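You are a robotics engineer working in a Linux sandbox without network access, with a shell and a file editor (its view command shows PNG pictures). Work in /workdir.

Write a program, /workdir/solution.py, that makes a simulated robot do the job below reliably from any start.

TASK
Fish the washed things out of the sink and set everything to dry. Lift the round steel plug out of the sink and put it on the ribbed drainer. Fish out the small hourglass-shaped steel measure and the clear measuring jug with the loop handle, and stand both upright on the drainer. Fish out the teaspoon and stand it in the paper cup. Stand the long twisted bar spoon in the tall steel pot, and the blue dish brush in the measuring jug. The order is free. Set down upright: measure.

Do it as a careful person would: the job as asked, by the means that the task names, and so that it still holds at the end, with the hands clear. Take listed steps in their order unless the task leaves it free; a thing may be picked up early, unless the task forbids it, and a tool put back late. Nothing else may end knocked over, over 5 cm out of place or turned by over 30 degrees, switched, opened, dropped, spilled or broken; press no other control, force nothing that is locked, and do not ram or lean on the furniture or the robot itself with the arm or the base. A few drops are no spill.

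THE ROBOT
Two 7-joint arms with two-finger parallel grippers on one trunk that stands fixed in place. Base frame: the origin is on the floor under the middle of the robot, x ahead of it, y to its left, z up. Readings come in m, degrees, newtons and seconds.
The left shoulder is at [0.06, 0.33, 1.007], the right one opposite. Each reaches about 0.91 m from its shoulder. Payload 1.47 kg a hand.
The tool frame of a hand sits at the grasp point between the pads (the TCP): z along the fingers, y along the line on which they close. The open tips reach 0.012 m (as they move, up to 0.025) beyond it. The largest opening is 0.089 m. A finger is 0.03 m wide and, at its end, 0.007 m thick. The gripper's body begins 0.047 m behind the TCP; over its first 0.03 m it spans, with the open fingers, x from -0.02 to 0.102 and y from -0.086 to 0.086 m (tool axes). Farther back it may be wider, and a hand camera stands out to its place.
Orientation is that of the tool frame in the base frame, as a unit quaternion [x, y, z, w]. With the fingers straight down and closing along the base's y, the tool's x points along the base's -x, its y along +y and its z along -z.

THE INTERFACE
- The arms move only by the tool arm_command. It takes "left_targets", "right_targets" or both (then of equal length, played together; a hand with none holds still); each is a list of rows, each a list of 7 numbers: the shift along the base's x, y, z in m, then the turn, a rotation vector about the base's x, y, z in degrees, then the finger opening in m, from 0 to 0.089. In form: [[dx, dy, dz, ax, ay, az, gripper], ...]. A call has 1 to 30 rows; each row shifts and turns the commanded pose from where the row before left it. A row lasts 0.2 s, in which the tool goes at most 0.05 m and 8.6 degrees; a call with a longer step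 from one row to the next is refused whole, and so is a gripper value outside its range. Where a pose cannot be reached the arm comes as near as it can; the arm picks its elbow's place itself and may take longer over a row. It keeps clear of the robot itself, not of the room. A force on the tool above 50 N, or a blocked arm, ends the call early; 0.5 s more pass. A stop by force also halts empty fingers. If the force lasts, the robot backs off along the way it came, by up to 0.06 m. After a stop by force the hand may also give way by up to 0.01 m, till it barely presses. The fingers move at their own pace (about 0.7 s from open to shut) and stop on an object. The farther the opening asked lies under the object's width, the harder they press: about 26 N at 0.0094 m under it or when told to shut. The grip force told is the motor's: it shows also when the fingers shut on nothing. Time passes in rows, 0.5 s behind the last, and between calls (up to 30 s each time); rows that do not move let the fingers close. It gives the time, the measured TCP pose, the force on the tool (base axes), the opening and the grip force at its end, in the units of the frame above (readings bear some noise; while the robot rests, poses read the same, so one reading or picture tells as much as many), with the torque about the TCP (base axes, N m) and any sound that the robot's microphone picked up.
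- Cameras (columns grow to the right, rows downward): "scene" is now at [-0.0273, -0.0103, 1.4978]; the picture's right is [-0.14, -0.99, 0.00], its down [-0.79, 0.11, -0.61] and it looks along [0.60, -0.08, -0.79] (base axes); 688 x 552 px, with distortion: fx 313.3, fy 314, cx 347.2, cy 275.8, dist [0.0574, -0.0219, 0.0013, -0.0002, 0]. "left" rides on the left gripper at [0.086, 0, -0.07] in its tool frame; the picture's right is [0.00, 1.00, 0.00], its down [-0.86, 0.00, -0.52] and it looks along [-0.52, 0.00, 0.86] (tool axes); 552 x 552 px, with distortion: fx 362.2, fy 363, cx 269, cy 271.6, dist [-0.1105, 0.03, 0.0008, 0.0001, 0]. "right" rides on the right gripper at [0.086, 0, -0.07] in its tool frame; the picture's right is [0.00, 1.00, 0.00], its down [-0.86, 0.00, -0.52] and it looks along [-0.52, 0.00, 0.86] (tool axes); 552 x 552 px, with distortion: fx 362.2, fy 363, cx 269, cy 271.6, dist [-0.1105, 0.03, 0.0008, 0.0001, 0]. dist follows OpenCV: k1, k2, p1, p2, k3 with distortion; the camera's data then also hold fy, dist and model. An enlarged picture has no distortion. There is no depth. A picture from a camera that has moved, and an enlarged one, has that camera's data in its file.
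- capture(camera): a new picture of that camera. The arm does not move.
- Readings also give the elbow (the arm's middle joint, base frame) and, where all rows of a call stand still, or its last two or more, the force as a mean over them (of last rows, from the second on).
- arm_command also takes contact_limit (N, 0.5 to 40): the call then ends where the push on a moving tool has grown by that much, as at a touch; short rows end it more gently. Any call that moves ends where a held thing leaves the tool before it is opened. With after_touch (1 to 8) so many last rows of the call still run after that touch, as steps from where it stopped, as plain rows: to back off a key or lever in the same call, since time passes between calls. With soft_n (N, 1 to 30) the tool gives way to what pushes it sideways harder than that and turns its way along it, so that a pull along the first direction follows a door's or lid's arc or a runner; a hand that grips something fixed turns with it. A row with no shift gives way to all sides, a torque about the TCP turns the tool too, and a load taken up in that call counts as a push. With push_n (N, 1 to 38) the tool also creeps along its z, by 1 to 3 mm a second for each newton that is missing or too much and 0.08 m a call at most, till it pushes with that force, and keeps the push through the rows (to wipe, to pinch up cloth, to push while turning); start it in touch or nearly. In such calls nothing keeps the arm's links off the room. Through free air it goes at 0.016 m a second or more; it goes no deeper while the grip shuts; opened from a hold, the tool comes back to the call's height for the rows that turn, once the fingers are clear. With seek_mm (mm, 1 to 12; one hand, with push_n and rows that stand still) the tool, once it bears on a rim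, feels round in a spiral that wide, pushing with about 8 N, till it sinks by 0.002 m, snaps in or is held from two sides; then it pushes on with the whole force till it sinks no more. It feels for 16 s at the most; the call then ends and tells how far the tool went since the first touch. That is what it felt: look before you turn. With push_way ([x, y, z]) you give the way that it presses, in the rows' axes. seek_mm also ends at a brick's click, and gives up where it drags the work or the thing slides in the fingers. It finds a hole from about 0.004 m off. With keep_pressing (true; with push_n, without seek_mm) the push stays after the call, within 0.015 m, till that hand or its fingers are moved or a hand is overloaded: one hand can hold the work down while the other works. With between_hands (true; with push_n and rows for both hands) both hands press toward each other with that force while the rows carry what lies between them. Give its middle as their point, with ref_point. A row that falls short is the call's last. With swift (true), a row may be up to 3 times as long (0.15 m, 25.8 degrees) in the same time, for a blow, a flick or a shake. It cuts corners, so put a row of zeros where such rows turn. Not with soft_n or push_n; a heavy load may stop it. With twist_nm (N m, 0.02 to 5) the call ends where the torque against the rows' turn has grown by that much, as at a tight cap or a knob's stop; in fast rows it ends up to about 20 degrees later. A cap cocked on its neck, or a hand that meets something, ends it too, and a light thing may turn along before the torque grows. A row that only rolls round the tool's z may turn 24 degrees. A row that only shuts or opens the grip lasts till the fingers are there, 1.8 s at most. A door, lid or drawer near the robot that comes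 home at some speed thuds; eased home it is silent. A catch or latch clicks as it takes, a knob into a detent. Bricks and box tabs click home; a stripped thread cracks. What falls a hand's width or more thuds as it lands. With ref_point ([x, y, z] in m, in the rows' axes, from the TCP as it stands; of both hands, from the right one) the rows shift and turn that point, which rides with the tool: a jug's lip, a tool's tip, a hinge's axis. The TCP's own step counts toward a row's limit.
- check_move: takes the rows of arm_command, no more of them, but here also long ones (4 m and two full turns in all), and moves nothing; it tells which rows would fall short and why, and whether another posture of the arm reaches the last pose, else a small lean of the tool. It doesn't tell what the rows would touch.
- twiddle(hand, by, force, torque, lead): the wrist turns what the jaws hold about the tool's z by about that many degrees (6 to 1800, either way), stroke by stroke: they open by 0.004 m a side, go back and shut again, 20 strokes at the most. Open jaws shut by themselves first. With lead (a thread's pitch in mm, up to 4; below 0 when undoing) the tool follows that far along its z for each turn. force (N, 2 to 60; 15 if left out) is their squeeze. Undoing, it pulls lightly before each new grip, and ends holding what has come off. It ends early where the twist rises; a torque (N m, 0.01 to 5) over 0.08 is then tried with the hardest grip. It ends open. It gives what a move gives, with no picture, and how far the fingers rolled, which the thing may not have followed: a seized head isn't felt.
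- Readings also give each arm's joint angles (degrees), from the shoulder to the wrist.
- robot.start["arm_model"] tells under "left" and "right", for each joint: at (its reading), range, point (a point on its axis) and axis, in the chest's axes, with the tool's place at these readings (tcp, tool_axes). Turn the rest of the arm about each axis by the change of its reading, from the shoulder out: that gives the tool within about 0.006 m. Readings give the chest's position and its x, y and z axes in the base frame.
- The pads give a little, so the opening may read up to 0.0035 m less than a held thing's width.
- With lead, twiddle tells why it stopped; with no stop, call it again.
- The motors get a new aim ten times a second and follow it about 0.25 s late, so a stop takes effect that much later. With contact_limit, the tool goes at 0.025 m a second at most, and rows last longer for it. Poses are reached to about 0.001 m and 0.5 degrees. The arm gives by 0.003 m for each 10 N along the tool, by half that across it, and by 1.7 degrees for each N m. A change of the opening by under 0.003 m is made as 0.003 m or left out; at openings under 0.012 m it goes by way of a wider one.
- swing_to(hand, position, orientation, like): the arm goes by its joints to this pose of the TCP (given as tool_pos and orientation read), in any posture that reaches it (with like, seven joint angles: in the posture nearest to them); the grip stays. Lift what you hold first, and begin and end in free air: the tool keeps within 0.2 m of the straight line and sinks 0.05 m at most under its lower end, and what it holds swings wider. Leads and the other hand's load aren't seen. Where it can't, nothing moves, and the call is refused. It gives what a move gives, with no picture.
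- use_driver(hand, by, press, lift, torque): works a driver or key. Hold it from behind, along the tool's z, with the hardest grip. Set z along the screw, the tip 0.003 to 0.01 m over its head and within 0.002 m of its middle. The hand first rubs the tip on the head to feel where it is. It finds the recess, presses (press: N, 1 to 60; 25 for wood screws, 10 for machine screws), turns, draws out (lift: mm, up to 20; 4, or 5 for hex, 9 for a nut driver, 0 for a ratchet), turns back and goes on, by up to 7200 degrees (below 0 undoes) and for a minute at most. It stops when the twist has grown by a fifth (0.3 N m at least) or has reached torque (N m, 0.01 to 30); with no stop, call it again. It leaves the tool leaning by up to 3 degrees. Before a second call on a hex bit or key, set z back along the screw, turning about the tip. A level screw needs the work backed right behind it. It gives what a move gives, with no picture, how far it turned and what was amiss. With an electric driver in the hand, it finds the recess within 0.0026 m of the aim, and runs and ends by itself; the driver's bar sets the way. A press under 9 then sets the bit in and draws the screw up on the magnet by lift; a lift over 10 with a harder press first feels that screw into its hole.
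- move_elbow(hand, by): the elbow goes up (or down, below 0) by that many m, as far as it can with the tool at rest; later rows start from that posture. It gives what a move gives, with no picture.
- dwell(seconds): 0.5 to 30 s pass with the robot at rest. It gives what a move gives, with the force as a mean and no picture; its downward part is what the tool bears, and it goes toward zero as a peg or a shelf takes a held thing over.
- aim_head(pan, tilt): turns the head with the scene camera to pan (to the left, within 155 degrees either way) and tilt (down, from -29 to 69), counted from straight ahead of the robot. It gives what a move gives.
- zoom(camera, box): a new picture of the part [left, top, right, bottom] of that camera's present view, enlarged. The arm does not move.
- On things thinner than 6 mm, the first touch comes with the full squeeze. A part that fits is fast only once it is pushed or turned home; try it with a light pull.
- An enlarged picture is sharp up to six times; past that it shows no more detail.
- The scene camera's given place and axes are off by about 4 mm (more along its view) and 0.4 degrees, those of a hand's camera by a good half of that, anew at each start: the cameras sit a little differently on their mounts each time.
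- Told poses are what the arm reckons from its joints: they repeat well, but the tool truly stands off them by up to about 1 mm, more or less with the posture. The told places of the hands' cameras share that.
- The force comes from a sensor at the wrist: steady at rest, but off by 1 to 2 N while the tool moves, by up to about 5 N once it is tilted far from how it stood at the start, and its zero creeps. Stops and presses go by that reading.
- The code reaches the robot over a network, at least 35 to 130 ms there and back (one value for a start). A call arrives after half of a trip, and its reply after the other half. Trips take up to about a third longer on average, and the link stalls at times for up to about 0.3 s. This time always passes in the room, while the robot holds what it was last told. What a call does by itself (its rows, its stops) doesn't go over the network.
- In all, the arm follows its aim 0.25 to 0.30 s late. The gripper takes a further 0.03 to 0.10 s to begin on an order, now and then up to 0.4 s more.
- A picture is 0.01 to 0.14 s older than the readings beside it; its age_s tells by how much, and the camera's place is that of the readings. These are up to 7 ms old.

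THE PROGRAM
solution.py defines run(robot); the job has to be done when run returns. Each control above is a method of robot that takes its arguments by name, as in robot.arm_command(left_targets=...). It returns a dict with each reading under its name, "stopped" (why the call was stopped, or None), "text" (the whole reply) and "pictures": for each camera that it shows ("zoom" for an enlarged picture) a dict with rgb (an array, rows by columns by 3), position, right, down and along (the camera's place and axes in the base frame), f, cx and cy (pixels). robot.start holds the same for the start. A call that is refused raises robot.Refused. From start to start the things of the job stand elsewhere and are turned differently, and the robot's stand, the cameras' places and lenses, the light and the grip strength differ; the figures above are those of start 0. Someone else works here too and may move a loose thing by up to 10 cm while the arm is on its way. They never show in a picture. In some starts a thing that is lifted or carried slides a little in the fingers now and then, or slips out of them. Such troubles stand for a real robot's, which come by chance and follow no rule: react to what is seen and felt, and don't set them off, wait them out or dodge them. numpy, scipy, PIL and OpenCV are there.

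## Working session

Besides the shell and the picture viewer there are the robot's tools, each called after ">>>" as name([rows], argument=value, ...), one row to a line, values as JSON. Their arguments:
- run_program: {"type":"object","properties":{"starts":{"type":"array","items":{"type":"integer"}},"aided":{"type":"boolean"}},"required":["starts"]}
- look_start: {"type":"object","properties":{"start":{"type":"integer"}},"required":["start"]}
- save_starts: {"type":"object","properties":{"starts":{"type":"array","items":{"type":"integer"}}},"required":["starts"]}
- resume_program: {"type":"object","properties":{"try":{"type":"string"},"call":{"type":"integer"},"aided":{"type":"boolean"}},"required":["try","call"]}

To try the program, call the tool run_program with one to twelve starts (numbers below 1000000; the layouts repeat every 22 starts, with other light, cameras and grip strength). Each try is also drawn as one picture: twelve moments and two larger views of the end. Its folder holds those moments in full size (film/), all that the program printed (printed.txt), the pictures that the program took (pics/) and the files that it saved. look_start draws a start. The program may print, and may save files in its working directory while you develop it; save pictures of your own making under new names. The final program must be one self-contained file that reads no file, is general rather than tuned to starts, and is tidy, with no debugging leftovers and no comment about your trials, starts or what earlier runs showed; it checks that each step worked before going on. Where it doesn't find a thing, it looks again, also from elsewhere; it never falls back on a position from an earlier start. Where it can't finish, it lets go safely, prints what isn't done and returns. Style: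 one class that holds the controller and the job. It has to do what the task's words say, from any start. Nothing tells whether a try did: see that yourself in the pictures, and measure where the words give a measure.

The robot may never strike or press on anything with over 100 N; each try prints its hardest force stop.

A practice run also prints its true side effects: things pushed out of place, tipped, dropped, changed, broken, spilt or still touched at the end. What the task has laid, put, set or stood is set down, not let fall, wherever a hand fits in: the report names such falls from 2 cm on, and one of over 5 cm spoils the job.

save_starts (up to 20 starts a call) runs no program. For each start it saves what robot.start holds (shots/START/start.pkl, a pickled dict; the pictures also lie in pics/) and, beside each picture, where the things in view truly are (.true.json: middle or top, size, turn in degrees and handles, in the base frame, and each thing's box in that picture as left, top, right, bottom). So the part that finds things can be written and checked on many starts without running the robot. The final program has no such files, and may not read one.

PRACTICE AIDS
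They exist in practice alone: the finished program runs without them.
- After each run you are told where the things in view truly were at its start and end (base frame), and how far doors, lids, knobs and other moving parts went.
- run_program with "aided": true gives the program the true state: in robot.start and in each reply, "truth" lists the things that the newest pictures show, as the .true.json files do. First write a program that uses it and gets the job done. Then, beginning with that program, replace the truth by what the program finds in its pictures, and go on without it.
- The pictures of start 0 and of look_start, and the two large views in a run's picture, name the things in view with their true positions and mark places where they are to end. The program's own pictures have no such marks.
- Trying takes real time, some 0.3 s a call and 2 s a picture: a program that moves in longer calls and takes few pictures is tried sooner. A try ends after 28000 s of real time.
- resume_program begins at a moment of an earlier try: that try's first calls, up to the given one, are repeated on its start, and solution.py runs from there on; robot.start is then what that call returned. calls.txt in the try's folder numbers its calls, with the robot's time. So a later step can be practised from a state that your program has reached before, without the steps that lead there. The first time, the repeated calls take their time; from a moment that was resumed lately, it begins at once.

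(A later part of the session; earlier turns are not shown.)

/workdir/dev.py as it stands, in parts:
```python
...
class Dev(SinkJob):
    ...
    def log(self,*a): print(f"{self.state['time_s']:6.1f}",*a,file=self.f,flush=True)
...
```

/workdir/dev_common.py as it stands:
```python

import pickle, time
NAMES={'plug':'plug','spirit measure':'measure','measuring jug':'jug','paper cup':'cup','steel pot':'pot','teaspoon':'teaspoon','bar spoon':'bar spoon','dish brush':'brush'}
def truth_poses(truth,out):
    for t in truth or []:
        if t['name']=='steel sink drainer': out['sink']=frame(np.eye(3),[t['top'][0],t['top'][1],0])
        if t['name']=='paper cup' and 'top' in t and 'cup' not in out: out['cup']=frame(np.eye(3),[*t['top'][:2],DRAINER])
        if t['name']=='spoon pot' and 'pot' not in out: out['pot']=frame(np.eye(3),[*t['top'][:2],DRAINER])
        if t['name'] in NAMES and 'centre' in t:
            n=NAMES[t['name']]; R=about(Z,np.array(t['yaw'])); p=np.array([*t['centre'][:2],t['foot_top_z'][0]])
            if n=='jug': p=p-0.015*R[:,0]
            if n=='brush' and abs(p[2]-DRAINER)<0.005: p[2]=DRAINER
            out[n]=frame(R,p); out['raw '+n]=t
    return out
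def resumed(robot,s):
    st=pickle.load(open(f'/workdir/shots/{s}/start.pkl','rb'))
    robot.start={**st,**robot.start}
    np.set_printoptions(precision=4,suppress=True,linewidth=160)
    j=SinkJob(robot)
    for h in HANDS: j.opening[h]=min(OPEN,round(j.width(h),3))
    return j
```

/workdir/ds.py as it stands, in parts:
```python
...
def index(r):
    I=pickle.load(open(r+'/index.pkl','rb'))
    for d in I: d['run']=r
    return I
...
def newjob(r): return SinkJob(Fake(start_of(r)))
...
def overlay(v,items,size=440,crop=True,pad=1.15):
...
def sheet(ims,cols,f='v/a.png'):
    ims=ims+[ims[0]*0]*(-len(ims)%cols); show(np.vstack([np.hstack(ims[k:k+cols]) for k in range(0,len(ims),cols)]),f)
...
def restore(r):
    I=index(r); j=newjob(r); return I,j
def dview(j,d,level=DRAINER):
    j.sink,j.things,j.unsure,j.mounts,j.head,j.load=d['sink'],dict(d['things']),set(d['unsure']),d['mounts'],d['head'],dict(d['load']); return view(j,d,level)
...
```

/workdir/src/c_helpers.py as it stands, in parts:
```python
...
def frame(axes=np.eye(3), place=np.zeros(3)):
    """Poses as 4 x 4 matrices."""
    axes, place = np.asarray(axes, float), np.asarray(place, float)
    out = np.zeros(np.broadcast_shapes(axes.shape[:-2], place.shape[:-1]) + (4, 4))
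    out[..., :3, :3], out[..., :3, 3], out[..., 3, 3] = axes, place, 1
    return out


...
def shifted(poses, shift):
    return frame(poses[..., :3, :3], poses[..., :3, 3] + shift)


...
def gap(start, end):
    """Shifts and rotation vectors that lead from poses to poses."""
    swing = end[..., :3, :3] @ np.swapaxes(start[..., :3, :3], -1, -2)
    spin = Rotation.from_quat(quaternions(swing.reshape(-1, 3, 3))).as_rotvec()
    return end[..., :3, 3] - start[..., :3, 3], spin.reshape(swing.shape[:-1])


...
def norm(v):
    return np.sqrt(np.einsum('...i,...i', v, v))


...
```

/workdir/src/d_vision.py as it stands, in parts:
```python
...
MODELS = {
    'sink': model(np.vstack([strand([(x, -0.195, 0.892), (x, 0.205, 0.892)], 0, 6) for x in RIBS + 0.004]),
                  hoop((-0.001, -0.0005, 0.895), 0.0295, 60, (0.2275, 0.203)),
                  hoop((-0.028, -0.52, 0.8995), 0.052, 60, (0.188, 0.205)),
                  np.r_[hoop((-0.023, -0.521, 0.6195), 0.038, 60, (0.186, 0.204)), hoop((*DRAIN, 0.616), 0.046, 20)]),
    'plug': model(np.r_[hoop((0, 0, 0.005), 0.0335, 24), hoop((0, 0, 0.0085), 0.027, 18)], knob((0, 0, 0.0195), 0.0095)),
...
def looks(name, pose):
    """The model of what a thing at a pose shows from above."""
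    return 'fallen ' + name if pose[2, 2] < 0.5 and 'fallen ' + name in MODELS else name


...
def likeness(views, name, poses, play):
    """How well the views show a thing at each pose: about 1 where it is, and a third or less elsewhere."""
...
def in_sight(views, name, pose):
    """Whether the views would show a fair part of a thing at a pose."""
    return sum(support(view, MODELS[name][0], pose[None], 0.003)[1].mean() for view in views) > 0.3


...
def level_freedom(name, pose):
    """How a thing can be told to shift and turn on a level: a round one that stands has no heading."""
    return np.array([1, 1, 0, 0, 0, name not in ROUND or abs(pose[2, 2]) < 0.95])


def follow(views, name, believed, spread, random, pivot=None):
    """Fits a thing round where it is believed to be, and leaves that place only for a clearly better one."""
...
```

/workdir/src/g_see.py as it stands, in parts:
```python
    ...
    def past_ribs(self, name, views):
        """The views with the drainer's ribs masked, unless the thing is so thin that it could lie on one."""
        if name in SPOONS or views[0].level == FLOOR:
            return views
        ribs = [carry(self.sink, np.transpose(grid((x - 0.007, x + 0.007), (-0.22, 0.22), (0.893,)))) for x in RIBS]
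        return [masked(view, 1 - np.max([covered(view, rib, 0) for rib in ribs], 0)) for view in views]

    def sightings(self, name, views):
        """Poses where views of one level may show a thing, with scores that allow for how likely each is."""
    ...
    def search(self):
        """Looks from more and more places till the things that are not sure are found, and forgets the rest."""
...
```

```bash
cd /workdir && cat ds.py jugtest.py | head -90; grep -B8 "not where expected" runs/020_start69/log.txt | grep "pic\|not where" | cut -c1-150; for s in 61 62 63 64 65; do echo == $s; grep -B7 "not where expected" runs/020_start$s/log.txt | grep -v swing | cut -c1-170; done
```

```text
import sys,json,pickle,time,glob,os
os.environ['OMP_NUM_THREADS']='1'; os.environ['OPENBLAS_NUM_THREADS']='1'
exec(''.join(open(f).read() for f in sorted(glob.glob('/workdir/src/[a-j]_*.py')))+open('/workdir/dev_common.py').read())
cv2.setNumThreads(1)
np.set_printoptions(precision=3,suppress=True,linewidth=170)
class Fake:
    class Refused(Exception): pass
    def __init__(s,st): s.start=st
def runs(): return sorted(os.path.dirname(f) for f in glob.glob('/workdir/runs/01[0-4]*/index.pkl'))
def index(r):
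    I=pickle.load(open(r+'/index.pkl','rb'))
    for d in I: d['run']=r
    return I
def pic(d,und=True):
    p=dict(d['pic']); p['rgb']=cv2.imread(f"{d['run']}/d{d['n']:03d}.png")[...,::-1].copy()
    if und and p.get('dist') is not None:
        K=np.array([[p['f'],0,p['cx']],[0,p['fy'],p['cy']],[0,0,1]]); K2=K.copy(); K2[0,0]=K2[1,1]=p['f']*(0.97 if p['dist'][0]<0 else 1.03)
        m=cv2.initUndistortRectifyMap(K,np.array(p['dist']),None,K2,p['rgb'].shape[1::-1],cv2.CV_32FC1)
        p['rgb']=cv2.remap(p['rgb'],*m,cv2.INTER_CUBIC,borderMode=cv2.BORDER_REPLICATE); p['f']=K2[0,0]; del p['dist'],p['fy']
    return p
def show(im,f='v/a.png'): cv2.imwrite('/workdir/'+f,np.clip(im[...,::-1] if im.ndim==3 else im,0,255).astype(np.uint8))
def start_of(r):
    s=int(r.split('start')[-1]); f=r+'/start.pkl'
    return pickle.load(open(f if os.path.exists(f) else f'/workdir/shots/{s if s<26 else s%22}/start.pkl','rb'))
def newjob(r): return SinkJob(Fake(start_of(r)))
def view(j,d,level):
    j.state={**j.state,**d['state']}; v=j.as_view(pic(d),d['cam'],level); v.d=d; return v
def pts(v,E,P):
    p=carry(P,E[:,:3]); t=E[:,3:6]@P[:3,:3].T; s=unit(p-v.pose[:3,3]); fa=(t*s).sum(1,keepdims=True); sq=np.sqrt(np.maximum(1-fa**2,1e-4))
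    k=np.clip(E[:,7:8]*fa/sq,-1,1); o=(np.cross(t,s)*np.sign(E[:,6:7])*np.sqrt(1-k*k)+(s-t*fa)*k)/sq; p=p+o*np.abs(E[:,6:7]); t=t+o*E[:,7:8]
    return project(v,p-0.001*t),project(v,p+0.001*t)
def overlay(v,items,size=440,crop=True,pad=1.15):
    A=[pts(v,np.vstack(E) if isinstance(E,list) else E,P) for E,P in items]; a=np.vstack([x[0] for x in A]); b=np.vstack([x[1] for x in A])
    lo,hi=a.min(0),a.max(0); m=(lo+hi)/2; h=(hi-lo).max()/2*pad+4
    if not crop: m=np.array(v.rgb.shape[1::-1])/2; h=m.max()
    s=size/2/h; im=cv2.warpAffine((v.rgb*(0.7+0.3*v.seen[...,None])).astype(np.uint8),np.array([[s,0,size/2-s*m[0]],[0,s,size/2-s*m[1]]]),(size,size),flags=cv2.INTER_CUBIC)
    for k,(a,b) in enumerate(A):
      for x,y in zip((a-m)*s+size/2,(b-m)*s+size/2):
        if np.abs(x).max()<5000: cv2.line(im,tuple((x*16).astype(int).tolist()),tuple((y*16).astype(int).tolist()),((0,255,0),(255,0,255))[k%2 if len(A)==2 else 0],1,cv2.LINE_AA,4)
    return im
def sheet(ims,cols,f='v/a.png'):
    ims=ims+[ims[0]*0]*(-len(ims)%cols); show(np.vstack([np.hstack(ims[k:k+cols]) for k in range(0,len(ims),cols)]),f)
def label(im,t): cv2.putText(im,t,(3,14),0,0.45,(255,255,0),1); return im
def restore(r):
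    I=index(r); j=newjob(r); return I,j
def dview(j,d,level=DRAINER):
    j.sink,j.things,j.unsure,j.mounts,j.head,j.load=d['sink'],dict(d['things']),set(d['unsure']),d['mounts'],d['head'],dict(d['load']); return view(j,d,level)
def crop(v,pts,size=300):
    uv=project(v,pts); lo,hi=uv.min(0),uv.max(0); m=(lo+hi)/2; h=(hi-lo).max()/2*1.1+4; s=size/2/h
    return cv2.warpAffine(v.rgb,np.array([[s,0,size/2-s*m[0]],[0,s,size/2-s*m[1]]]),(size,size),flags=cv2.INTER_CUBIC)
from ds import *
import ds
CEN={'jug':[0.015,0,0.0725],'measure':[0,0,0.044],'plug':[0,0,0.0135],'teaspoon':[0,0,0.007],'bar spoon':[0,0,0.0035],'brush':[0,0,0.0195],'cup':[0,0,0.056],'pot':[0,0,0.065]}
def groups(I,level):
    """survey groups: a scene zoom followed by hand views"""
    out=[]
    for k,d in enumerate(I):
        if d['cam']=='scene' and d['things'] and (d['tag']=='search' or d['tag'].startswith('final')):
            g=[d]
            for e in I[k+1:k+3]:
                if e['cam']=='scene' or e['tag']!=d['tag']: break
                g.append(e)
            p=d['pic']; mid=np.array(p['position'])+np.array(p['along'])*1.0
            # level by where the middle of the picture points
            ray=np.array(p['along'])+np.array(p['right'])*(344-p['cx'])/p['f']+np.array(p['down'])*(276-p['cy'])/p['f']
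            hit=np.array(p['position'])+ray*(0.95-p['position'][2])/ray[2]
            lv=DRAINER if abs(hit[1]-d['sink'][1,3])<0.15 else FLOOR
            if lv==level and len(g)>=2: out.append(g)
    return out
 128.4     pic 23 left
 128.4     pic 24 scene
 130.6     pic 25 left
 130.6     pic 26 scene
 130.6 !! setback reach plug : not where expected: plug
 589.2     pic 112 left
 589.2     pic 113 scene
 589.2 !! setback put teaspoon : not where expected: plug
 601.4     pic 114 left
 601.4     pic 115 scene
 611.0     pic 116 left
 611.0     pic 117 scene
 611.0 !! setback put teaspoon : not where expected: teaspoon
 662.9     pic 128 left
 662.9     pic 129 scene
 662.9 !! setback put teaspoon : not where expected: plug
 674.9     pic 130 left
 674.9     pic 131 scene
 685.7     pic 132 left
 685.7     pic 133 scene
 685.7 !! setback put teaspoon : not where expected: teaspoon
 721.8     pic 140 left
 721.8     pic 141 scene
 721.8 !! setback reach teaspoon : not where expected: teaspoon
 772.8     pic 152 left
 772.8     pic 153 scene
 772.8 !! setback put teaspoon : not where expected: plug
 787.3     pic 154 left
 787.3     pic 155 scene
 797.1     pic 156 left
 797.1     pic 157 scene
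 797.1 !! setback put teaspoon : not where expected: teaspoon
== 61
 276.8       standing bar spoon n2 s 0.94 err [ 7 -1  1] tilt 67/62
 276.8 == plan teaspoon drag right 9.2 12s real 880
 295.6     pic 52 right
 295.6     pic 53 scene
 295.6       follow teaspoon  n2 s 0.33 shift 7.4 err [-5  1  0] tilt 0/0 was [ 1 -1  0] tilt 0/0
 295.6 !! setback reach teaspoon : not where expected: teaspoon
--
 424.8     pic 79 left
 424.8       follow measure  n2 s 0.92 shift 0.4 err [-1  1  0] tilt 0/0 was [-1  1  0] tilt 0/0
 424.8       follow jug  n2 s 1.09 shift 15.7 err [0 0 0] tilt 0/0 was [0 3 0] tilt 0/0
 424.8       follow plug  n2 s 1.11 shift 0.9 err [-1  0  0] tilt 0/0 was [0 0 0] tilt 0/0
 424.8       standing bar spoon n2 s 1.08 err [-3  0  3] tilt 62/62
 424.8       standing teaspoon n2 s 0.84 err [ 7  6 -4] tilt 82/83
 424.8 !! setback put teaspoon : not where expected: brush, jug
== 62
 229.0       standing brush n2 s 1.12 err [0 0 1] tilt 67/62
 229.0 == plan teaspoon drag right 9.9 11s real 728
 249.9     pic 47 right
 249.9     pic 48 scene
 249.9       follow teaspoon  n2 s 0.66 shift 12.0 err [1 6 0] tilt 0/0 was [-1  0  0] tilt 0/0
 249.9 !! setback reach teaspoon : not where expected: teaspoon
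--
 403.5 !! slid teaspoon 11 [ 8  0 -2] tilt 68/66
 403.5       follow cup  n2 s 0.73 shift 1.3 err [ 1 -1  0] tilt 0/0 was [0 0 0] tilt 0/0
 414.6    short [-0.3 -0.4 -2.1] w 0.0081
 418.2     pic 76 right
 418.2     pic 77 scene
 418.2       follow cup  n2 s 0.87 shift 0.8 err [ 0 -2  0] tilt 0/0 was [ 0 -2  0] tilt 0/0
 418.2       standing teaspoon n2 s 0.59 err [ 1  0 11] tilt 107/64
 418.2 !! setback put teaspoon : not where expected: teaspoon
== 63
 437.7       follow plug  n2 s 0.40 shift 1.4 err [-1 -2  0] tilt 0/0 was [-1  0  0] tilt 0/0
 437.7       sight plug 0.895 2 0.72
 448.9    short [ 0.1 -0.2 -1.9] w 0.0028
 452.4     pic 85 left
 452.4     pic 86 scene
 452.4       follow cup  n2 s 0.70 shift 6.6 err [ 0 -2  0] tilt 0/0 was [-2  5  0] tilt 0/0
 452.4       standing teaspoon n2 s 0.43 err [ 21 -48   2] tilt 104/99
 452.4 !! setback put teaspoon : not where expected: teaspoon
== 64
 190.0       follow brush held n2 s 0.66 shift 10.4 err [-2 -5 -8] tilt 112/112 was [0 1 0] tilt 112/112
 190.0 !! slid brush 10 [-2 -5 -8] tilt 112/112
 190.0       follow pot  n2 s 0.21 shift 7.0 err [ 4 -5  0] tilt 0/0 was [0 0 0] tilt 0/0
 190.0       sight pot 0.895 2 0.63
 190.0       follow jug  n2 s 0.66 shift 13.9 err [-1  1  0] tilt 0/0 was [1 2 0] tilt 0/0
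 190.0       follow plug  n2 s 0.25 shift 0.9 err [0 2 0] tilt 0/0 was [1 2 0] tilt 0/0
 190.0       sight plug 0.895 2 0.64
 190.0 !! setback put brush : not where expected: jug
--
 328.6     pic 63 left
 328.6     pic 64 scene
 328.6       follow brush  n2 s 0.89 shift 0.7 err [ 1  0 -1] tilt 0/0 was [ 0  0 -1] tilt 0/0
 331.4 !! MOVED brush in reach brush [0.58, 0.398, 0.915] 1.0 0 -> [0.496, 0.396, 0.915] 1.0 0
 331.4     pic 65 left
 331.4     pic 66 scene
 331.4       follow brush  n2 s 0.28 shift 12.4 err [75 -3 -1] tilt 0/0 was [85  2 -1] tilt 0/0
 331.4 !! setback reach brush : not where expected: brush
--
 472.6       follow measure  n2 s 0.40 shift 1.2 err [-2  1  0] tilt 0/0 was [-2  0  0] tilt 0/0
 472.6       sight measure 0.895 2 0.68
 486.6    short [ 0.8 -0.2 -2.7] w 0.0084
 490.2     pic 97 right
 490.2     pic 98 scene
 490.2       follow cup  n2 s 0.83 shift 0.8 err [-1 -1  0] tilt 0/0 was [-1  0  0] tilt 0/0
 490.2       standing teaspoon n2 s 0.44 err [-6 -2  5] tilt 61/65
 490.2 !! setback put teaspoon : not where expected: teaspoon
== 65
 239.8       follow pot  n2 s 0.97 shift 1.8 err [1 0 0] tilt 0/0 was [-1  0  0] tilt 0/0
 252.0     stop arm_command stopped in row 12 (right hand): the force on the tool changed by as much as was asked; the commanded pose now lies on the row's line, as far a
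 252.0    short [-0.2  0.3 -2.7] w 0.0044
 256.0     pic 45 right
 256.0     pic 46 scene
 256.0       follow pot  n2 s 0.98 shift 0.7 err [1 0 0] tilt 0/0 was [1 0 0] tilt 0/0
 256.0       standing bar spoon n2 s 0.59 err [-1  3  7] tilt 77/72
 256.0 !! setback put bar spoon : not where expected: bar spoon
```

```bash
cd /workdir && cat > /tmp/q.py <<'E'
import sys; sys.path.insert(0,'/workdir')
from ds import *
ims=[]
I,j=restore('/workdir/runs/020_start69')
for n in (112,128):
    vs=[dview(j,I[n]),dview(j,I[n+1])]
    j.tries['plug']=1
    f=sorted(j.sightings('plug',vs),key=lambda s:-s[0]); b=j.things['plug']
    print([(round(s,2),(p[:3,3]-b[:3,3]).round(3),p[2,2].round(2)) for s,p in f[:6]], in_sight(vs,'plug',b), likeness(j.past_ribs('plug',vs),'plug',b,0.003))
    p=f[0][1]
    for v in vs: ims.append(overlay(v,[(MODELS['plug'][0],b),(MODELS[looks('plug',p)][0],p)],size=450,pad=1.6))
for r,n in (('020_start64',None),('020_start61',78)):
    I,j=restore('/workdir/runs/'+r)
    if n is None: n=[d['n'] for d in I if d['tag']=='put brush'][0]
    vs=[dview(j,I[n]),dview(j,I[n+1])]
    b=j.things['jug']; p,s=follow(j.past_ribs('jug',vs),'jug',b,0.008*level_freedom('jug',b),j.random); print(r,n,s,np.degrees(gap(b,p)[1]), I[n]['T']['raw jug'], np.degrees(np.arctan2(b[1,0],b[0,0])))
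    for v in vs: ims.append(overlay(v,[(MODELS['jug'][0],b),(MODELS['jug'][0],p)],size=450,pad=1.3))
sheet(ims,4)
E
python /tmp/q.py
```

```text
[(np.float64(0.83), array([0.014, 0.118, 0.027]), np.float64(-0.75)), (np.float64(0.67), array([0.068, 0.118, 0.027]), np.float64(-0.75)), (np.float64(0.58), array([0.043, 0.118, 0.027]), np.float64(-0.75)), (np.float64(0.55), array([ 0.011, -0.253,  0.027]), np.float64(-0.75)), (np.float64(0.54), array([ 0.186, -0.16 ,  0.   ]), np.float64(1.0)), (np.float64(0.54), array([ 0.154, -0.1  ,  0.   ]), np.float64(1.0))] True 0.21742250699855709
[(np.float64(0.85), array([0.013, 0.116, 0.027]), np.float64(-0.75)), (np.float64(0.75), array([0.071, 0.117, 0.027]), np.float64(-0.75)), (np.float64(0.61), array([-0.032, -0.391,  0.027]), np.float64(-0.75)), (np.float64(0.6), array([-0.03 , -0.391,  0.027]), np.float64(-0.75)), (np.float64(0.6), array([-0.061, -0.391,  0.027]), np.float64(-0.75)), (np.float64(0.59), array([-0.103, -0.392,  0.027]), np.float64(-0.75))] True 0.20507335145707228
020_start64 37 0.6577980933400477 [ 0.     0.    -8.503] {'name': 'measuring jug', 'centre': [0.693, 0.088, 0.967], 'size': [0.173, 0.12, 0.145], 'yaw': -38.0, 'tilt': 0, 'foot_top_z': [0.895, 1.04], 'handles': [[0.757, 0.039, 0.975]]} -29.280958113506518
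020_start61 78 1.0941188144383815 [ 0.     0.    -9.727] {'name': 'measuring jug', 'centre': [0.448, 0.32, 0.967], 'size': [0.173, 0.12, 0.145], 'yaw': -10.0, 'tilt': 0, 'foot_top_z': [0.895, 1.04], 'handles': [[0.527, 0.306, 0.975]]} -0.3410841609589552
```

View /workdir/v/a.png

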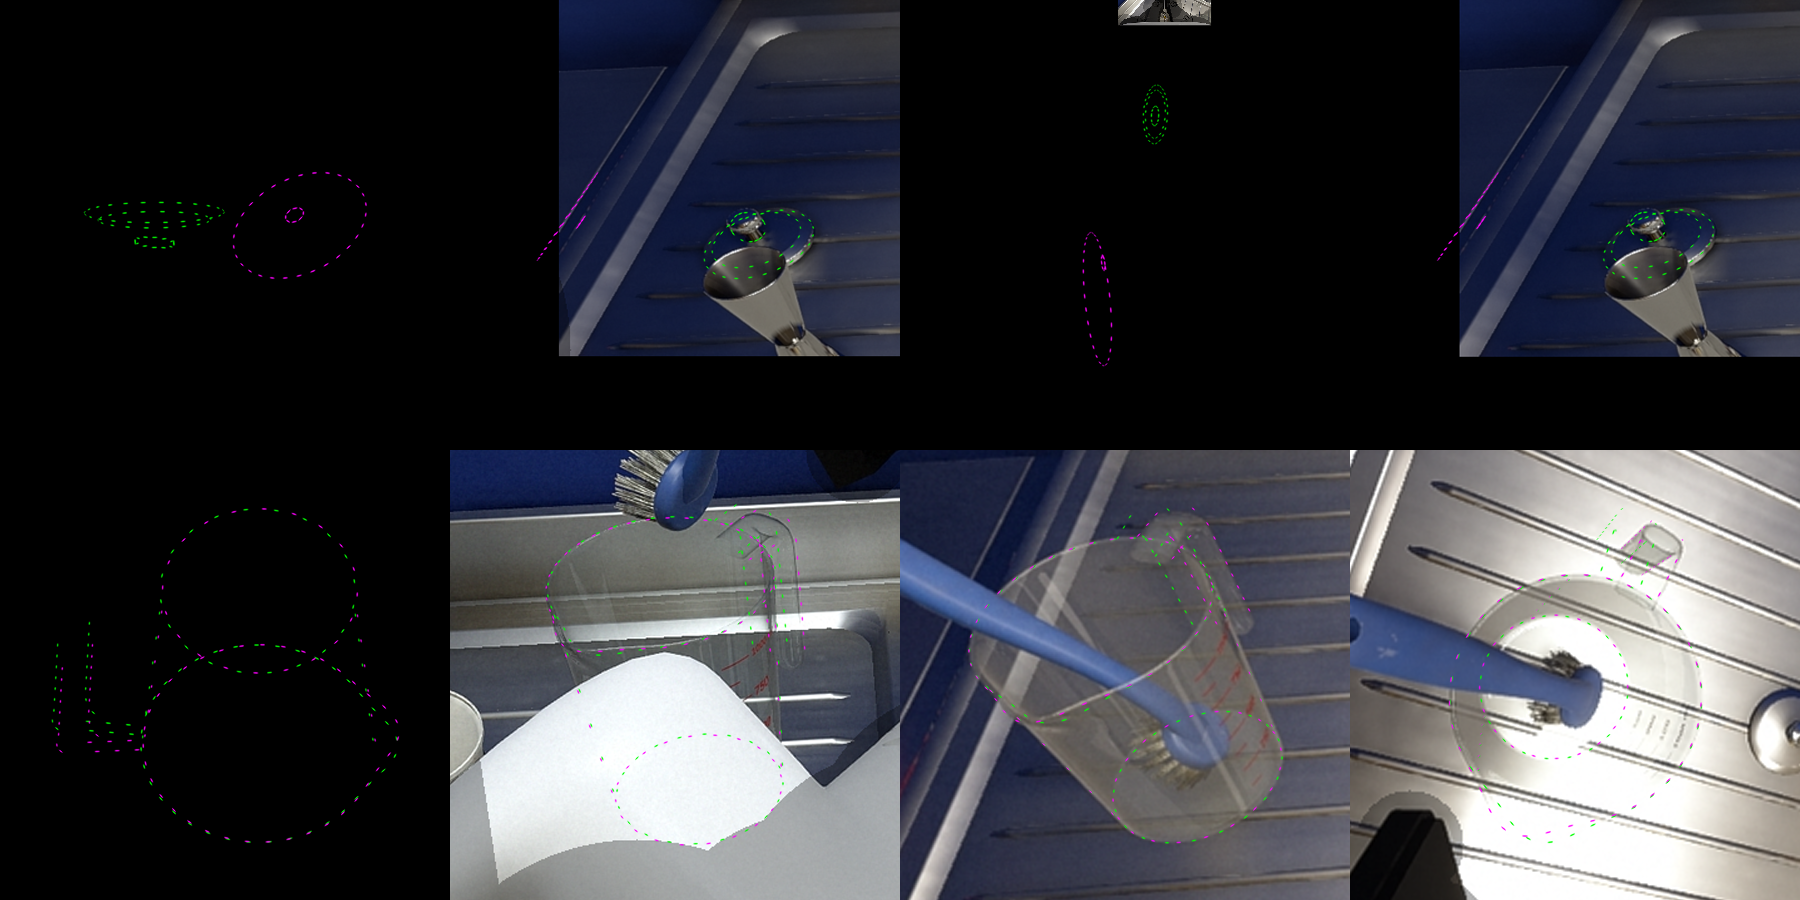

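```bash
cd /workdir && awk '$1>405 && $1<590' runs/020_start69/log.txt | grep -v "sight " | cut -c1-210; echo; grep -h "left the tool" runs/01[5-9]*/log.txt runs/020*/log.txt | grep setback | cut -c1-120 | awk '{print $4,$5,$6}' | sort | uniq -c; grep -c "left the tool" runs/020*/log.txt runs/017*/log.txt
```

```text
 406.0     stop arm_command stopped in row 7 (right hand): the force on the tool changed by as much as was asked; the commanded pose now lies on the row's line, as far along as the tool got None [[-0.5, 0.6, -0
 406.0    short [-0.2 -0.3  2.4] w 0.0316
 406.0    reached [-0.2 -0.3  2.4] tool tilt 31
 407.2    width teaspoon 0.0068 28.1
 409.0 == put teaspoon
 417.0     swing right 8.0s to [ 0.566 -0.118  0.708]
 417.0     pic 83 right
 417.0     pic 84 scene
 417.0    width teaspoon 0.0068 27.8
 417.0       follow teaspoon held n2 s 0.35 shift 2.1 err [-2 -2 -2] tilt 1/9 was [-2 -1 -1] tilt 0/9
 431.4     swing left 12.4s to [ 0.302 -0.015  0.801]
 431.4     pic 85 left
 444.5     swing left 13.1s to [0.282 0.486 1.329]
 444.5       follow teaspoon held n3 s 0.35 shift 4.0 err [-4 -3 -3] tilt 0/9 was [-2 -1 -1] tilt 0/9
 451.3     stop arm_command stopped in row 9 (right hand): the force on the tool changed by as much as was asked; the commanded pose now lies on the row's line, as far along as the tool got None [[-0.1, 0.5, -0
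 451.3    short [-0.3  0.4  0.1] w 0.0068
 455.0     pic 86 right
 455.0     pic 87 scene
 455.0       follow teaspoon  n2 s 0.55 shift 1.9 err [-1  1  0] tilt 0/0 was [-2  0  0] tilt 0/0
 455.0 == plan teaspoon end left 2.7 1s real 1276
 462.8     swing right 7.8s to [ 0.284 -0.486  1.328]
 469.7     swing left 4.7s to [ 0.594 -0.106  0.733]
 469.7     pic 88 left
 469.7     pic 89 scene
 469.7       follow teaspoon  n2 s 0.64 shift 2.3 err [1 0 0] tilt 0/0 was [-1  1  0] tilt 0/0
 471.7     pic 90 left
 471.7     pic 91 scene
 471.7       follow teaspoon  n2 s 0.55 shift 2.3 err [-1 -2  0] tilt 0/0 was [1 0 0] tilt 0/0
 476.8     stop arm_command stopped in row 11 (left hand): the force on the tool changed by as much as was asked; the commanded pose now lies on the row's line, as far along as the tool got None [[-0.4, 0.5, 0.
 476.8    short [ 0.  -0.8 -0.4] w 0.0323
 476.8    reached [ 0.  -0.8 -0.4] tool tilt 4
 478.2    width teaspoon 0.0085 28.0
 479.6     stop arm_command stopped in row 5 (left hand): the held thing left the tool; the commanded pose is now the measured one None [[-0.5, 0.5, 0.1], [-0.5, -0.1, -1.2]]
 479.6 !! setback reach teaspoon : the left arm stopped: stopped in row 5 (left hand): the held thing left the tool; the commanded pose is now the measured one
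 479.6    tools [array([ 0.6  , -0.106,  0.68 ]), array([ 0.283, -0.486,  1.328])] [0.0, 0.0258] None
 481.2    width teaspoon 0.0 20.3
 484.5 == search {'teaspoon'}
 489.1     swing left 4.6s to [0.282 0.487 1.328]
 489.1     pic 92 scene
 494.5     swing right 3.8s to [ 0.667 -0.07   1.012]
 494.5     pic 93 right
 496.3     swing right 1.8s to [ 0.646 -0.268  1.004]
 496.3     pic 94 right
 501.3     swing right 5.0s to [ 0.284 -0.486  1.328]
 501.3     pic 95 scene
 505.5     swing left 2.4s to [0.558 0.473 1.267]
 505.5     pic 96 left
 508.1     swing left 2.6s to [0.558 0.268 1.266]
 508.1     pic 97 left
 508.1       standing teaspoon n3 s 0.42 err [174 499 338] tilt 68/18
 508.1    locate teaspoon [1 1 0] tilt 0/18  
 508.1 == plan teaspoon end left 2.8 1s real 1408
 517.7     swing left 3.6s to [ 0.602 -0.112  0.733]
 517.7     pic 98 left
 517.7     pic 99 scene
 517.7       follow teaspoon  n2 s 0.91 shift 2.4 err [-1  1  0] tilt 0/18 was [1 1 0] tilt 0/18
 519.5     pic 100 left
 519.5     pic 101 scene
 519.5       follow teaspoon  n2 s 0.87 shift 0.5 err [-2  1  0] tilt 0/18 was [-1  1  0] tilt 0/18
 524.3     stop arm_command stopped in row 9 (left hand): the force on the tool changed by as much as was asked; the commanded pose now lies on the row's line, as far along as the tool got None [[-0.4, 0.4, 0.1
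 524.3    short [ 0.2 -0.5 -0.2] w 0.0316
 524.3    reached [ 0.2 -0.5 -0.2] tool tilt 4
 525.8    width teaspoon 0.0041 25.9
 527.4     stop arm_command stopped in row 6 (left hand): the held thing left the tool; the commanded pose is now the measured one None [[-0.6, 0.2, -0.2], [-0.4, -0.5, -0.9]]
 527.4 !! setback reach teaspoon : the left arm stopped: stopped in row 6 (left hand): the held thing left the tool; the commanded pose is now the measured one
 527.4    tools [array([ 0.605, -0.108,  0.691]), array([ 0.284, -0.486,  1.328])] [0.0, 0.0887] None
 529.0    width teaspoon 0.0 22.7
 532.3 == search {'teaspoon'}
 538.9     swing left 6.6s to [0.284 0.486 1.328]
 538.9     pic 102 scene
 542.8     swing right 3.9s to [ 0.666 -0.071  1.014]
 542.8     pic 103 right
 545.4     swing right 2.6s to [ 0.646 -0.265  1.004]
 545.4     pic 104 right
 551.9     swing right 6.5s to [ 0.283 -0.486  1.329]
 551.9     pic 105 scene
 556.0     swing left 2.3s to [0.558 0.474 1.266]
 556.0     pic 106 left
 558.6     swing left 2.6s to [0.558 0.267 1.266]
 558.6     pic 107 left
 558.6       standing teaspoon n3 s 0.46 err [166 482 346] tilt 78/13
 558.6    locate teaspoon [1 1 0] tilt 0/13  
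 558.6 == plan teaspoon end left 5.6 0s real 1520
 569.1     swing left 4.9s to [ 0.628 -0.101  0.732]
 569.1     pic 108 left
 569.1     pic 109 scene
 569.1       follow teaspoon  n2 s 1.08 shift 3.0 err [-1  1  0] tilt 0/13 was [1 1 0] tilt 0/13
 570.9     pic 110 left
 570.9     pic 111 scene
 570.9       follow teaspoon  n2 s 0.98 shift 0.4 err [-2  1  0] tilt 0/13 was [-1  1  0] tilt 0/13
 575.7     stop arm_command stopped in row 10 (left hand): the force on the tool changed by as much as was asked; the commanded pose now lies on the row's line, as far along as the tool got None [[-0.3, 0.5, 0.
 575.7    short [0.7 0.2 0.2] w 0.0316
 575.7    reached [0.7 0.2 0.2] tool tilt 15
 577.1    width teaspoon 0.0027 25.0
 579.0 == put teaspoon
 589.2     swing left 10.2s to [0.759 0.334 1.155]
 589.2     pic 112 left
 589.2     pic 113 scene
 589.2    width teaspoon 0.0027 24.8
 589.2       follow cup  n2 s 1.07 shift 1.1 err [0 1 0] tilt 0/0 was [-1  0  0] tilt 0/0
 589.2       follow plug  n2 s 0.39 shift 18.5 err [-19   6   0] tilt 0/0 was [-2 -2  0] tilt 0/0
 589.2 !! setback put teaspoon : not where expected: plug
 589.2    tools [array([0.759, 0.334, 1.155]), array([ 0.283, -0.486,  1.329])] [0.0027, 0.0887] None

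      1 put bar spoon
      1 put measure :
      2 put plug :
      4 put teaspoon :
      1 reach bar spoon
      7 reach teaspoon :
runs/020_start59/log.txt:0
runs/020_start60/log.txt:2
runs/020_start61/log.txt:0
runs/020_start62/log.txt:0
runs/020_start63/log.txt:4
runs/020_start64/log.txt:0
runs/020_start65/log.txt:0
runs/020_start66/log.txt:0
runs/020_start67/log.txt:1
runs/020_start68/log.txt:0
runs/020_start69/log.txt:5
runs/020_start70/log.txt:0
runs/017_start23/log.txt:0
runs/017_start25/log.txt:6
runs/017_start27/log.txt:1
runs/017_start29/log.txt:0
runs/017_start39/log.txt:0
runs/017_start40/log.txt:2
```

```bash
cd /workdir && cat > /tmp/q.py <<'E'
import sys,re,glob; sys.path.insert(0,'/workdir')
from ds import *
for f in sorted(glob.glob('/workdir/runs/01[5-9]*/log.txt')+glob.glob('/workdir/runs/02*/log.txt')):
    if '/018' in f: continue
    L=open(f).read().split('\n'); r=os.path.dirname(f); I=None
    for k,l in enumerate(L):
        if 'reached' in l and k+1<len(L) and 'width teaspoon' in L[k+1]:
            I=I or index(r)
            n=max(int(m.group(1)) for x in L[:k] for m in [re.search(r'pic (\d+) (left|right)',x)] if m)
            d=I[n]; h=d['cam']; st=d['state']; tool=frame(Rotation.from_quat(st[h+'_orientation']).as_matrix(),st[h+'_tool_pos'])
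            tool=shifted(tool,0.035*tool[:3,2]); g=np.linalg.inv(d['things']['teaspoon'])@tool; tip=g[:3,3]+0.022*g[:3,2]
            plan=[x for x in L[:k] if '== plan' in x][-1].split()[3:6]
            end=next((i for i in range(k+1,len(L)) if '== plan' in L[i] or '== search' in L[i]),len(L)-1)
            out=[('SLIP@%.1f'%(float(x.split()[0])-float(l.split()[0]))) for x in L[k:end] if 'setback' in x and 'left the tool' in x]+['MISS' for x in L[k:end] if 'missed' in x]+['slid' for x in L[k:end] if 'slid' in x]
            err=[x for x in L[:k] if 'follow teaspoon' in x][-1].split('err')[1].split('was')[0]
            print(r[-11:],plan[1][:4],'tipx %.3f'%tip[0],'tilt %3.0f roll %3.0f'%(np.degrees(np.arctan2(g[0,2],-g[2,2])),np.degrees(np.arctan2(g[1,2],-g[2,2]))),l.split('reached')[1].split('tool')[0],'w',L[k+1].split()[3:5],err,out)
E
python /tmp/q.py
```

```text
015_start19 end tipx -0.049 tilt  -4 roll   6  [-0.2 -0.6  0.5]  w ['0.0081', '27.8']  [2 2 0] tilt 0/0  []
015_start20 end tipx -0.049 tilt  -4 roll   6  [ 1.1 -0.3  1.2]  w ['0.0', '21.9']  [-1 -3  0] tilt 0/0  ['MISS']
015_start20 end tipx -0.049 tilt  -4 roll   6  [-0.2 -0.4  0.6]  w ['0.008', '28.0']  [0 0 0] tilt 0/5  []
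015_start21 end tipx -0.028 tilt  30 roll   0  [-0.1  0.6  0.4]  w ['0.0084', '28.0']  [0 1 0] tilt 0/0  []
017_start25 stop tipx -0.002 tilt  30 roll  10  [-0.3  0.4  3. ]  w ['0.0068', '27.5']  [1 1 0] tilt 0/0  []
017_start25 end tipx -0.028 tilt  15 roll   0  [ 0.4 -0.2  0.1]  w ['0.0083', '28.4']  [-3  2  0] tilt 0/5  ['SLIP@3.3']
017_start25 end tipx -0.049 tilt  -4 roll   0  [0.1 0.2 0.1]  w ['0.0083', '27.6']  [-3  2  0] tilt 0/5  ['SLIP@15.7']
017_start27 stop tipx -0.024 tilt -15 roll   0  [-0.7 -0.6 -0.1]  w ['0.0073', '28.0']  [0 1 0] tilt 0/0  ['SLIP@5.1']
017_start27 end tipx -0.050 tilt  -4 roll  -0  [ 0.2 -0.4  0. ]  w ['0.0084', '28.0']  [-1  0  0] tilt 0/0  []
017_start29 end tipx -0.030 tilt  30 roll   0  [0.2 0.2 0.5]  w ['0.0084', '27.5']  [-3 -1  0] tilt 0/0  ['slid']
017_start39 end tipx -0.041 tilt  -4 roll   0  [-0.3  0.3 -0.2]  w ['0.008', '22.0']  [-1  1  0] tilt 0/18  ['slid', 'slid']
017_start39 end tipx -0.048 tilt  -4 roll   0  [ 0.  -0.3 -0.1]  w ['0.008', '22.6']  [ 0 -1  0] tilt 0/18  []
017_start40 end tipx -0.041 tilt  -4 roll   0  [ 0.5  0.6 -0.4]  w ['0.008', '24.9']  [-1  0  0] tilt 0/13  ['SLIP@3.2']
017_start40 stop tipx -0.041 tilt -15 roll   0  [ 0.6 -0.1  0.3]  w ['0.008', '25.3']  [-1  0  0] tilt 0/0  []
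017_start40 end tipx -0.028 tilt  30 roll   0  [-0.2 -0.5  0.6]  w ['0.0087', '25.5']  [ 1 -2  0] tilt 0/0  []
019_start53 end tipx -0.029 tilt  42 roll  -0  [0.2 0.  0.4]  w ['0.0084', '21.7']  [-7 -9  0] tilt 0/0  ['SLIP@3.0']
019_start53 end tipx -0.027 tilt  30 roll   0  [ 0.3 -0.3  0.2]  w ['0.0079', '21.9']  [-6  0  0] tilt 0/0  []
019_start55 end tipx -0.048 tilt  -4 roll  -0  [ 0.9 -0.2  0. ]  w ['0.0087', '28.1']  [ 0 -1  0] tilt 0/0  []
019_start55 stop tipx -0.021 tilt -30 roll -11  [-0.3 -0.1  1.7]  w ['0.0067', '27.4']  [-1  2  0] tilt 0/13  []
019_start55 end tipx -0.028 tilt  30 roll   0  [ 0.5 -0.2  0. ]  w ['0.0084', '27.9']  [1 0 0] tilt 0/13  []
019_start56 end tipx -0.029 tilt  30 roll   0  [-0.  -0.1  0.6]  w ['0.0084', '19.8']  [0 0 0] tilt 0/0  []
019_start57 stop tipx -0.022 tilt -30 roll  10  [ 0.2 -0.1  2. ]  w ['0.0066', '27.7']  [1 2 0] tilt 0/0  []
019_start57 end tipx -0.029 tilt  30 roll   0  [ 0.4 -0.   0.5]  w ['0.0086', '27.6']  [1 2 0] tilt 0/0  []
020_start59 end tipx -0.028 tilt  15 roll  -0  [-0.1 -0.5  0. ]  w ['0.0083', '27.7']  [-2  0  0] tilt 0/0  []
020_start60 stop tipx -0.040 tilt -30 roll   0  [-0.2  0.1  0.5]  w ['0.0081', '28.1']  [1 0 0] tilt 0/0  ['slid']
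020_start60 end tipx -0.048 tilt  -4 roll  -0  [-0.7  0.3 -0.1]  w ['0.0088', '28.1']  [1 1 0] tilt 0/0  ['SLIP@21.9']
020_start61 end tipx -0.041 tilt  -4 roll   0  [-0.1  0.4 -0.4]  w ['0.008', '27.8']  [0 0 0] tilt 0/18  []
020_start62 end tipx -0.019 tilt  15 roll   0  [0.5 0.7 0. ]  w ['0.0081', '28.0']  [-2  0  0] tilt 0/0  ['slid', 'slid', 'slid']
020_start63 end tipx -0.041 tilt  -4 roll   0  [-0.1 -0.1 -0.3]  w ['0.0084', '27.5']  [-2 -1  0] tilt 0/0  ['SLIP@2.7']
020_start63 stop tipx -0.040 tilt -15 roll   0  [ 0.3 -0.1  0. ]  w ['0.0081', '28.0']  [-1 -2  0] tilt 0/0  ['slid']
020_start63 end tipx -0.049 tilt  -4 roll   0  [0.8 0.8 0. ]  w ['0.0084', '27.9']  [-2  0  0] tilt 0/0  ['SLIP@2.7']
020_start63 end tipx -0.049 tilt  -4 roll  -0  [-0.2 -0.2  0. ]  w ['0.0031', '24.8']  [-2  0  0] tilt 0/18  []
020_start64 end tipx -0.041 tilt  -4 roll   0  [-0.3 -0.1 -0.2]  w ['0.0084', '27.6']  [1 0 0] tilt 0/0  []
020_start65 end tipx -0.028 tilt  30 roll   0  [0.2 0.7 0.3]  w ['0.0085', '27.7']  [1 0 0] tilt 0/0  []
020_start66 stop tipx -0.040 tilt -15 roll  -0  [0.5 0.7 0.2]  w ['0.008', '25.6']  [-1 -1  0] tilt 0/0  []
020_start66 end tipx -0.029 tilt  30 roll  -0  [-0.  -0.1  0.4]  w ['0.0083', '26.1']  [ 0 -1  0] tilt 0/0  []
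020_start67 end tipx -0.029 tilt  30 roll   0  [ 0.7 -0.6  0.3]  w ['0.0085', '20.7']  [-1 -2  0] tilt 0/18  ['SLIP@12.9']
020_start67 end tipx -0.049 tilt  -4 roll  -0  [-0.2 -0.3 -0.3]  w ['0.0085', '20.7']  [-1  0  0] tilt 0/5  []
020_start68 end tipx -0.028 tilt  30 roll   0  [-0.5 -0.6  0.6]  w ['0.0083', '24.3']  [0 1 0] tilt 0/0  []
020_start69 stop tipx -0.001 tilt  30 roll  10  [-0.2 -0.3  2.4]  w ['0.0068', '28.1']  [ 3 -1  0] tilt 0/0  []
020_start69 end tipx -0.048 tilt  -4 roll  -0  [ 0.  -0.8 -0.4]  w ['0.0085', '28.0']  [-1 -2  0] tilt 0/0  ['SLIP@2.8']
020_start69 end tipx -0.049 tilt  -4 roll   0  [ 0.2 -0.5 -0.2]  w ['0.0041', '25.9']  [-2  1  0] tilt 0/18  ['SLIP@3.1']
020_start69 end tipx -0.028 tilt  15 roll  -0  [0.7 0.2 0.2]  w ['0.0027', '25.0']  [-2  1  0] tilt 0/13  []
020_start69 end tipx -0.049 tilt  -4 roll  -0  [-0.7 -0.5 -0.1]  w ['0.0037', '25.0']  [-1  1  0] tilt 0/18  []
020_start69 end tipx -0.049 tilt  -4 roll  -0  [0.2 0.2 0. ]  w ['0.0037', '25.4']  [-3  3  0] tilt 0/13  []
020_start70 end tipx -0.042 tilt  -4 roll   0  [-0.4 -0.4 -0.3]  w ['0.0084', '28.5']  [1 1 0] tilt 0/0  []
```

```bash
cd /workdir && cat > /tmp/q.py <<'E'
import sys,re,glob; sys.path.insert(0,'/workdir')
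from ds import *
I=index('/workdir/runs/020_start63')
for n in (79,81): print(I[n]['state']['left_joint angles'],I[n]['state']['left_tool_pos'],I[n]['state']['left_elbow'])
j=newjob('/workdir/runs/020_start63'); print(np.degrees(j.arms['left']['range']))
# all glides that ended over 3 mm short, with the last known joints
for f in sorted(glob.glob('/workdir/runs/017*/log.txt')+glob.glob('/workdir/runs/02*/log.txt')):
    L=open(f).read().split('\n'); r=os.path.dirname(f); I=None
    for k,l in enumerate(L):
        if ' short [' in l and 'stop' not in L[k-1]:
            v=np.array(l.split('[')[1].split(']')[0].split(),float)
            if np.linalg.norm(v)<3.2: continue
            I=I or index(r)
            n,h=[(int(m.group(1)),m.group(2)) for x in L[:k] for m in [re.search(r'pic (\d+) (left|right)',x)] if m][-1]
            print(r[-11:],l.strip()[:50],I[n]['tag'],h,I[n]['state'][h+'_joint angles'])
E
python /tmp/q.py; cat off_plan.py
```

```text
[51.9, 56.5, -1.0, 70.5, 6.0, 53.4, 81.4] [0.4681, -0.1992, 0.7337] [0.2291, 0.115, 1.1251]
[52.2, 62.4, -0.8, 69.5, 6.3, 48.5, 81.3] [0.4626, -0.2, 0.6781] [0.235, 0.1059, 1.096]
[[-175. -116. -175.   -3. -175.  -95. -175.]
 [ 175.  118.  175.  181.  175.  178.  175.]]
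020_start60 267.2    short [-2.  -3.4 -2.7] w 0.02 put plug right [59.7, 56.5, 3.5, 30.1, -16.6, 86.1, -118.7]
020_start60 275.9    short [  7.4  -2.4 -43.2] w 0.036 put plug right [59.7, 56.5, 3.5, 30.1, -16.6, 86.1, -118.7]
020_start60 278.6    short [  4.5  -3.7 -35.5] w 0.036 put plug right [59.7, 56.5, 3.5, 30.1, -16.6, 86.1, -118.7]
020_start60 362.2    short [ 3.1 -1.   0.4] w 0.0056 put jug left [-0.9, 45.9, -5.7, 31.0, 6.4, 100.6, -128.2]
020_start60 368.8    short [ 0.8 -0.6 -9.9] w 0.022 put jug left [-0.9, 45.9, -5.7, 31.0, 6.4, 100.6, -128.2]
020_start63 427.2    short [-2.7  3.2 -7.1] w 0.0031 reach teaspoon left [52.2, 62.4, -0.8, 69.5, 6.3, 48.5, 81.3]
020_start67 105.3    short [-0.3 -0.1  3.3] w 0.0433 put measure left [1.0, 35.4, -1.8, 64.2, -26.5, 66.8, 67.3]
020_start69 657.2    short [-0.9  1.2 -3.3] w 0.0037 reach teaspoon left [45.6, 77.9, -29.7, 45.1, 37.3, 64.5, -111.4]
020_start69 764.9    short [-1.1  1.1 -3.4] w 0.0037 reach teaspoon left [38.0, 60.8, 2.0, 73.7, 0.9, 42.4, -38.3]
020_start70 41.5    short [3.3 1.1 5.9] w 0.0404 reach jug right [-10.0, 5.1, 7.2, 134.6, -6.8, 40.9, 11.1]
020_start70 46.2    short [-2.6 -1.4 -5.3] w 0.0396 reach jug right [-4.0, 12.0, 0.2, 136.0, -5.9, 31.8, 10.4]
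import sys,json,pickle,time,glob,os
os.environ['OMP_NUM_THREADS']='1'; os.environ['OPENBLAS_NUM_THREADS']='1'
exec(''.join(open(f).read() for f in sorted(glob.glob('src/[a-j]_*.py')))+open('dev_common.py').read())
np.set_printoptions(precision=3,suppress=True,linewidth=160)
class Fake:
    class Refused(Exception): pass
    def __init__(s,st): s.start=st
def truth(s):
    T={}
    for k in (s,s+22):
        for c in ('scene','left','right'):
            try: truth_poses(json.load(open(f'shots/{k}/pics/000_{c}.true.json'))['things'],T)
            except FileNotFoundError: pass
    for f in glob.glob(f'runs/01[0-4]_start{s}/index.pkl'):
        T={**[d for d in pickle.load(open(f,'rb')) if d['tag'].startswith('survey')][-1]['T'],**T}
    if 'sink' not in T: T['sink']=frame(np.eye(3),{8:(0.631,0.32,0),14:(0.631,0.32,0)}[s])
    return T
def setup(s):
    j=SinkJob(Fake(pickle.load(open(f'shots/{s}/start.pkl','rb')))); T=truth(s)
    j.sink=T['sink']; j.things={n:T[n] for n in SHAPES if n in T}; j.unsure=set()
    for h in HANDS: j.state[h+'_joint angles']=np.degrees(PARKED)
    return j
def whole(j):
    out=[]
    for k in range(12):
        names=[n for n in ORDER if n in j.things and not j.settled(n) and (n not in HOLDER or j.settled(HOLDER[n]))]
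        if not names: break
        t=time.time(); m=j.next_move(names); n=m.name
        if not np.isfinite(m.cost): out.append(f'FAIL {names}'); break
        if m.aim=='drag':
            out.append(f'{n[:4]}:{m.hand[0]} DRAG {m.cost:.1f} {m.shift[:2]}'); j.things[n]=shifted(j.things[n],m.shift); j.laid_aside[n]+=1; continue
        j.move=m; j.load[m.hand]=(n,np.linalg.inv(m.grip))
        try: p,fin=j.choose_put(m.hand)
        except RuntimeError: out.append(f'{n} NOPUT'); continue
        finally: j.load[m.hand]=None
        if fin!=(m.aim=='end'): out.append('SWITCHED')
        W=j.things[n]@m.grip; tilt=np.degrees(np.arccos(np.clip(-W[2,2],-1,1))); tilt2=np.degrees(np.arccos(np.clip(-(p[3]@m.grip)[2,2],-1,1)))
        out.append(f"{n[:4]}:{m.hand[0]}{'' if m.aim=='end' else '*B' if p[3][2,3]<0.8 else '*D'} {m.cost:.1f}/{p[0]:.1f} t{tilt:.0f}>{tilt2:.0f} {time.time()-t:.0f}s")
        j.things[n]=p[3]
        if m.aim!='end': j.laid_aside[n]+=1
    return ' | '.join(out)
if __name__=='__main__':
    for s in map(int,sys.argv[1:]): print(s,whole(setup(s)),flush=True)
```

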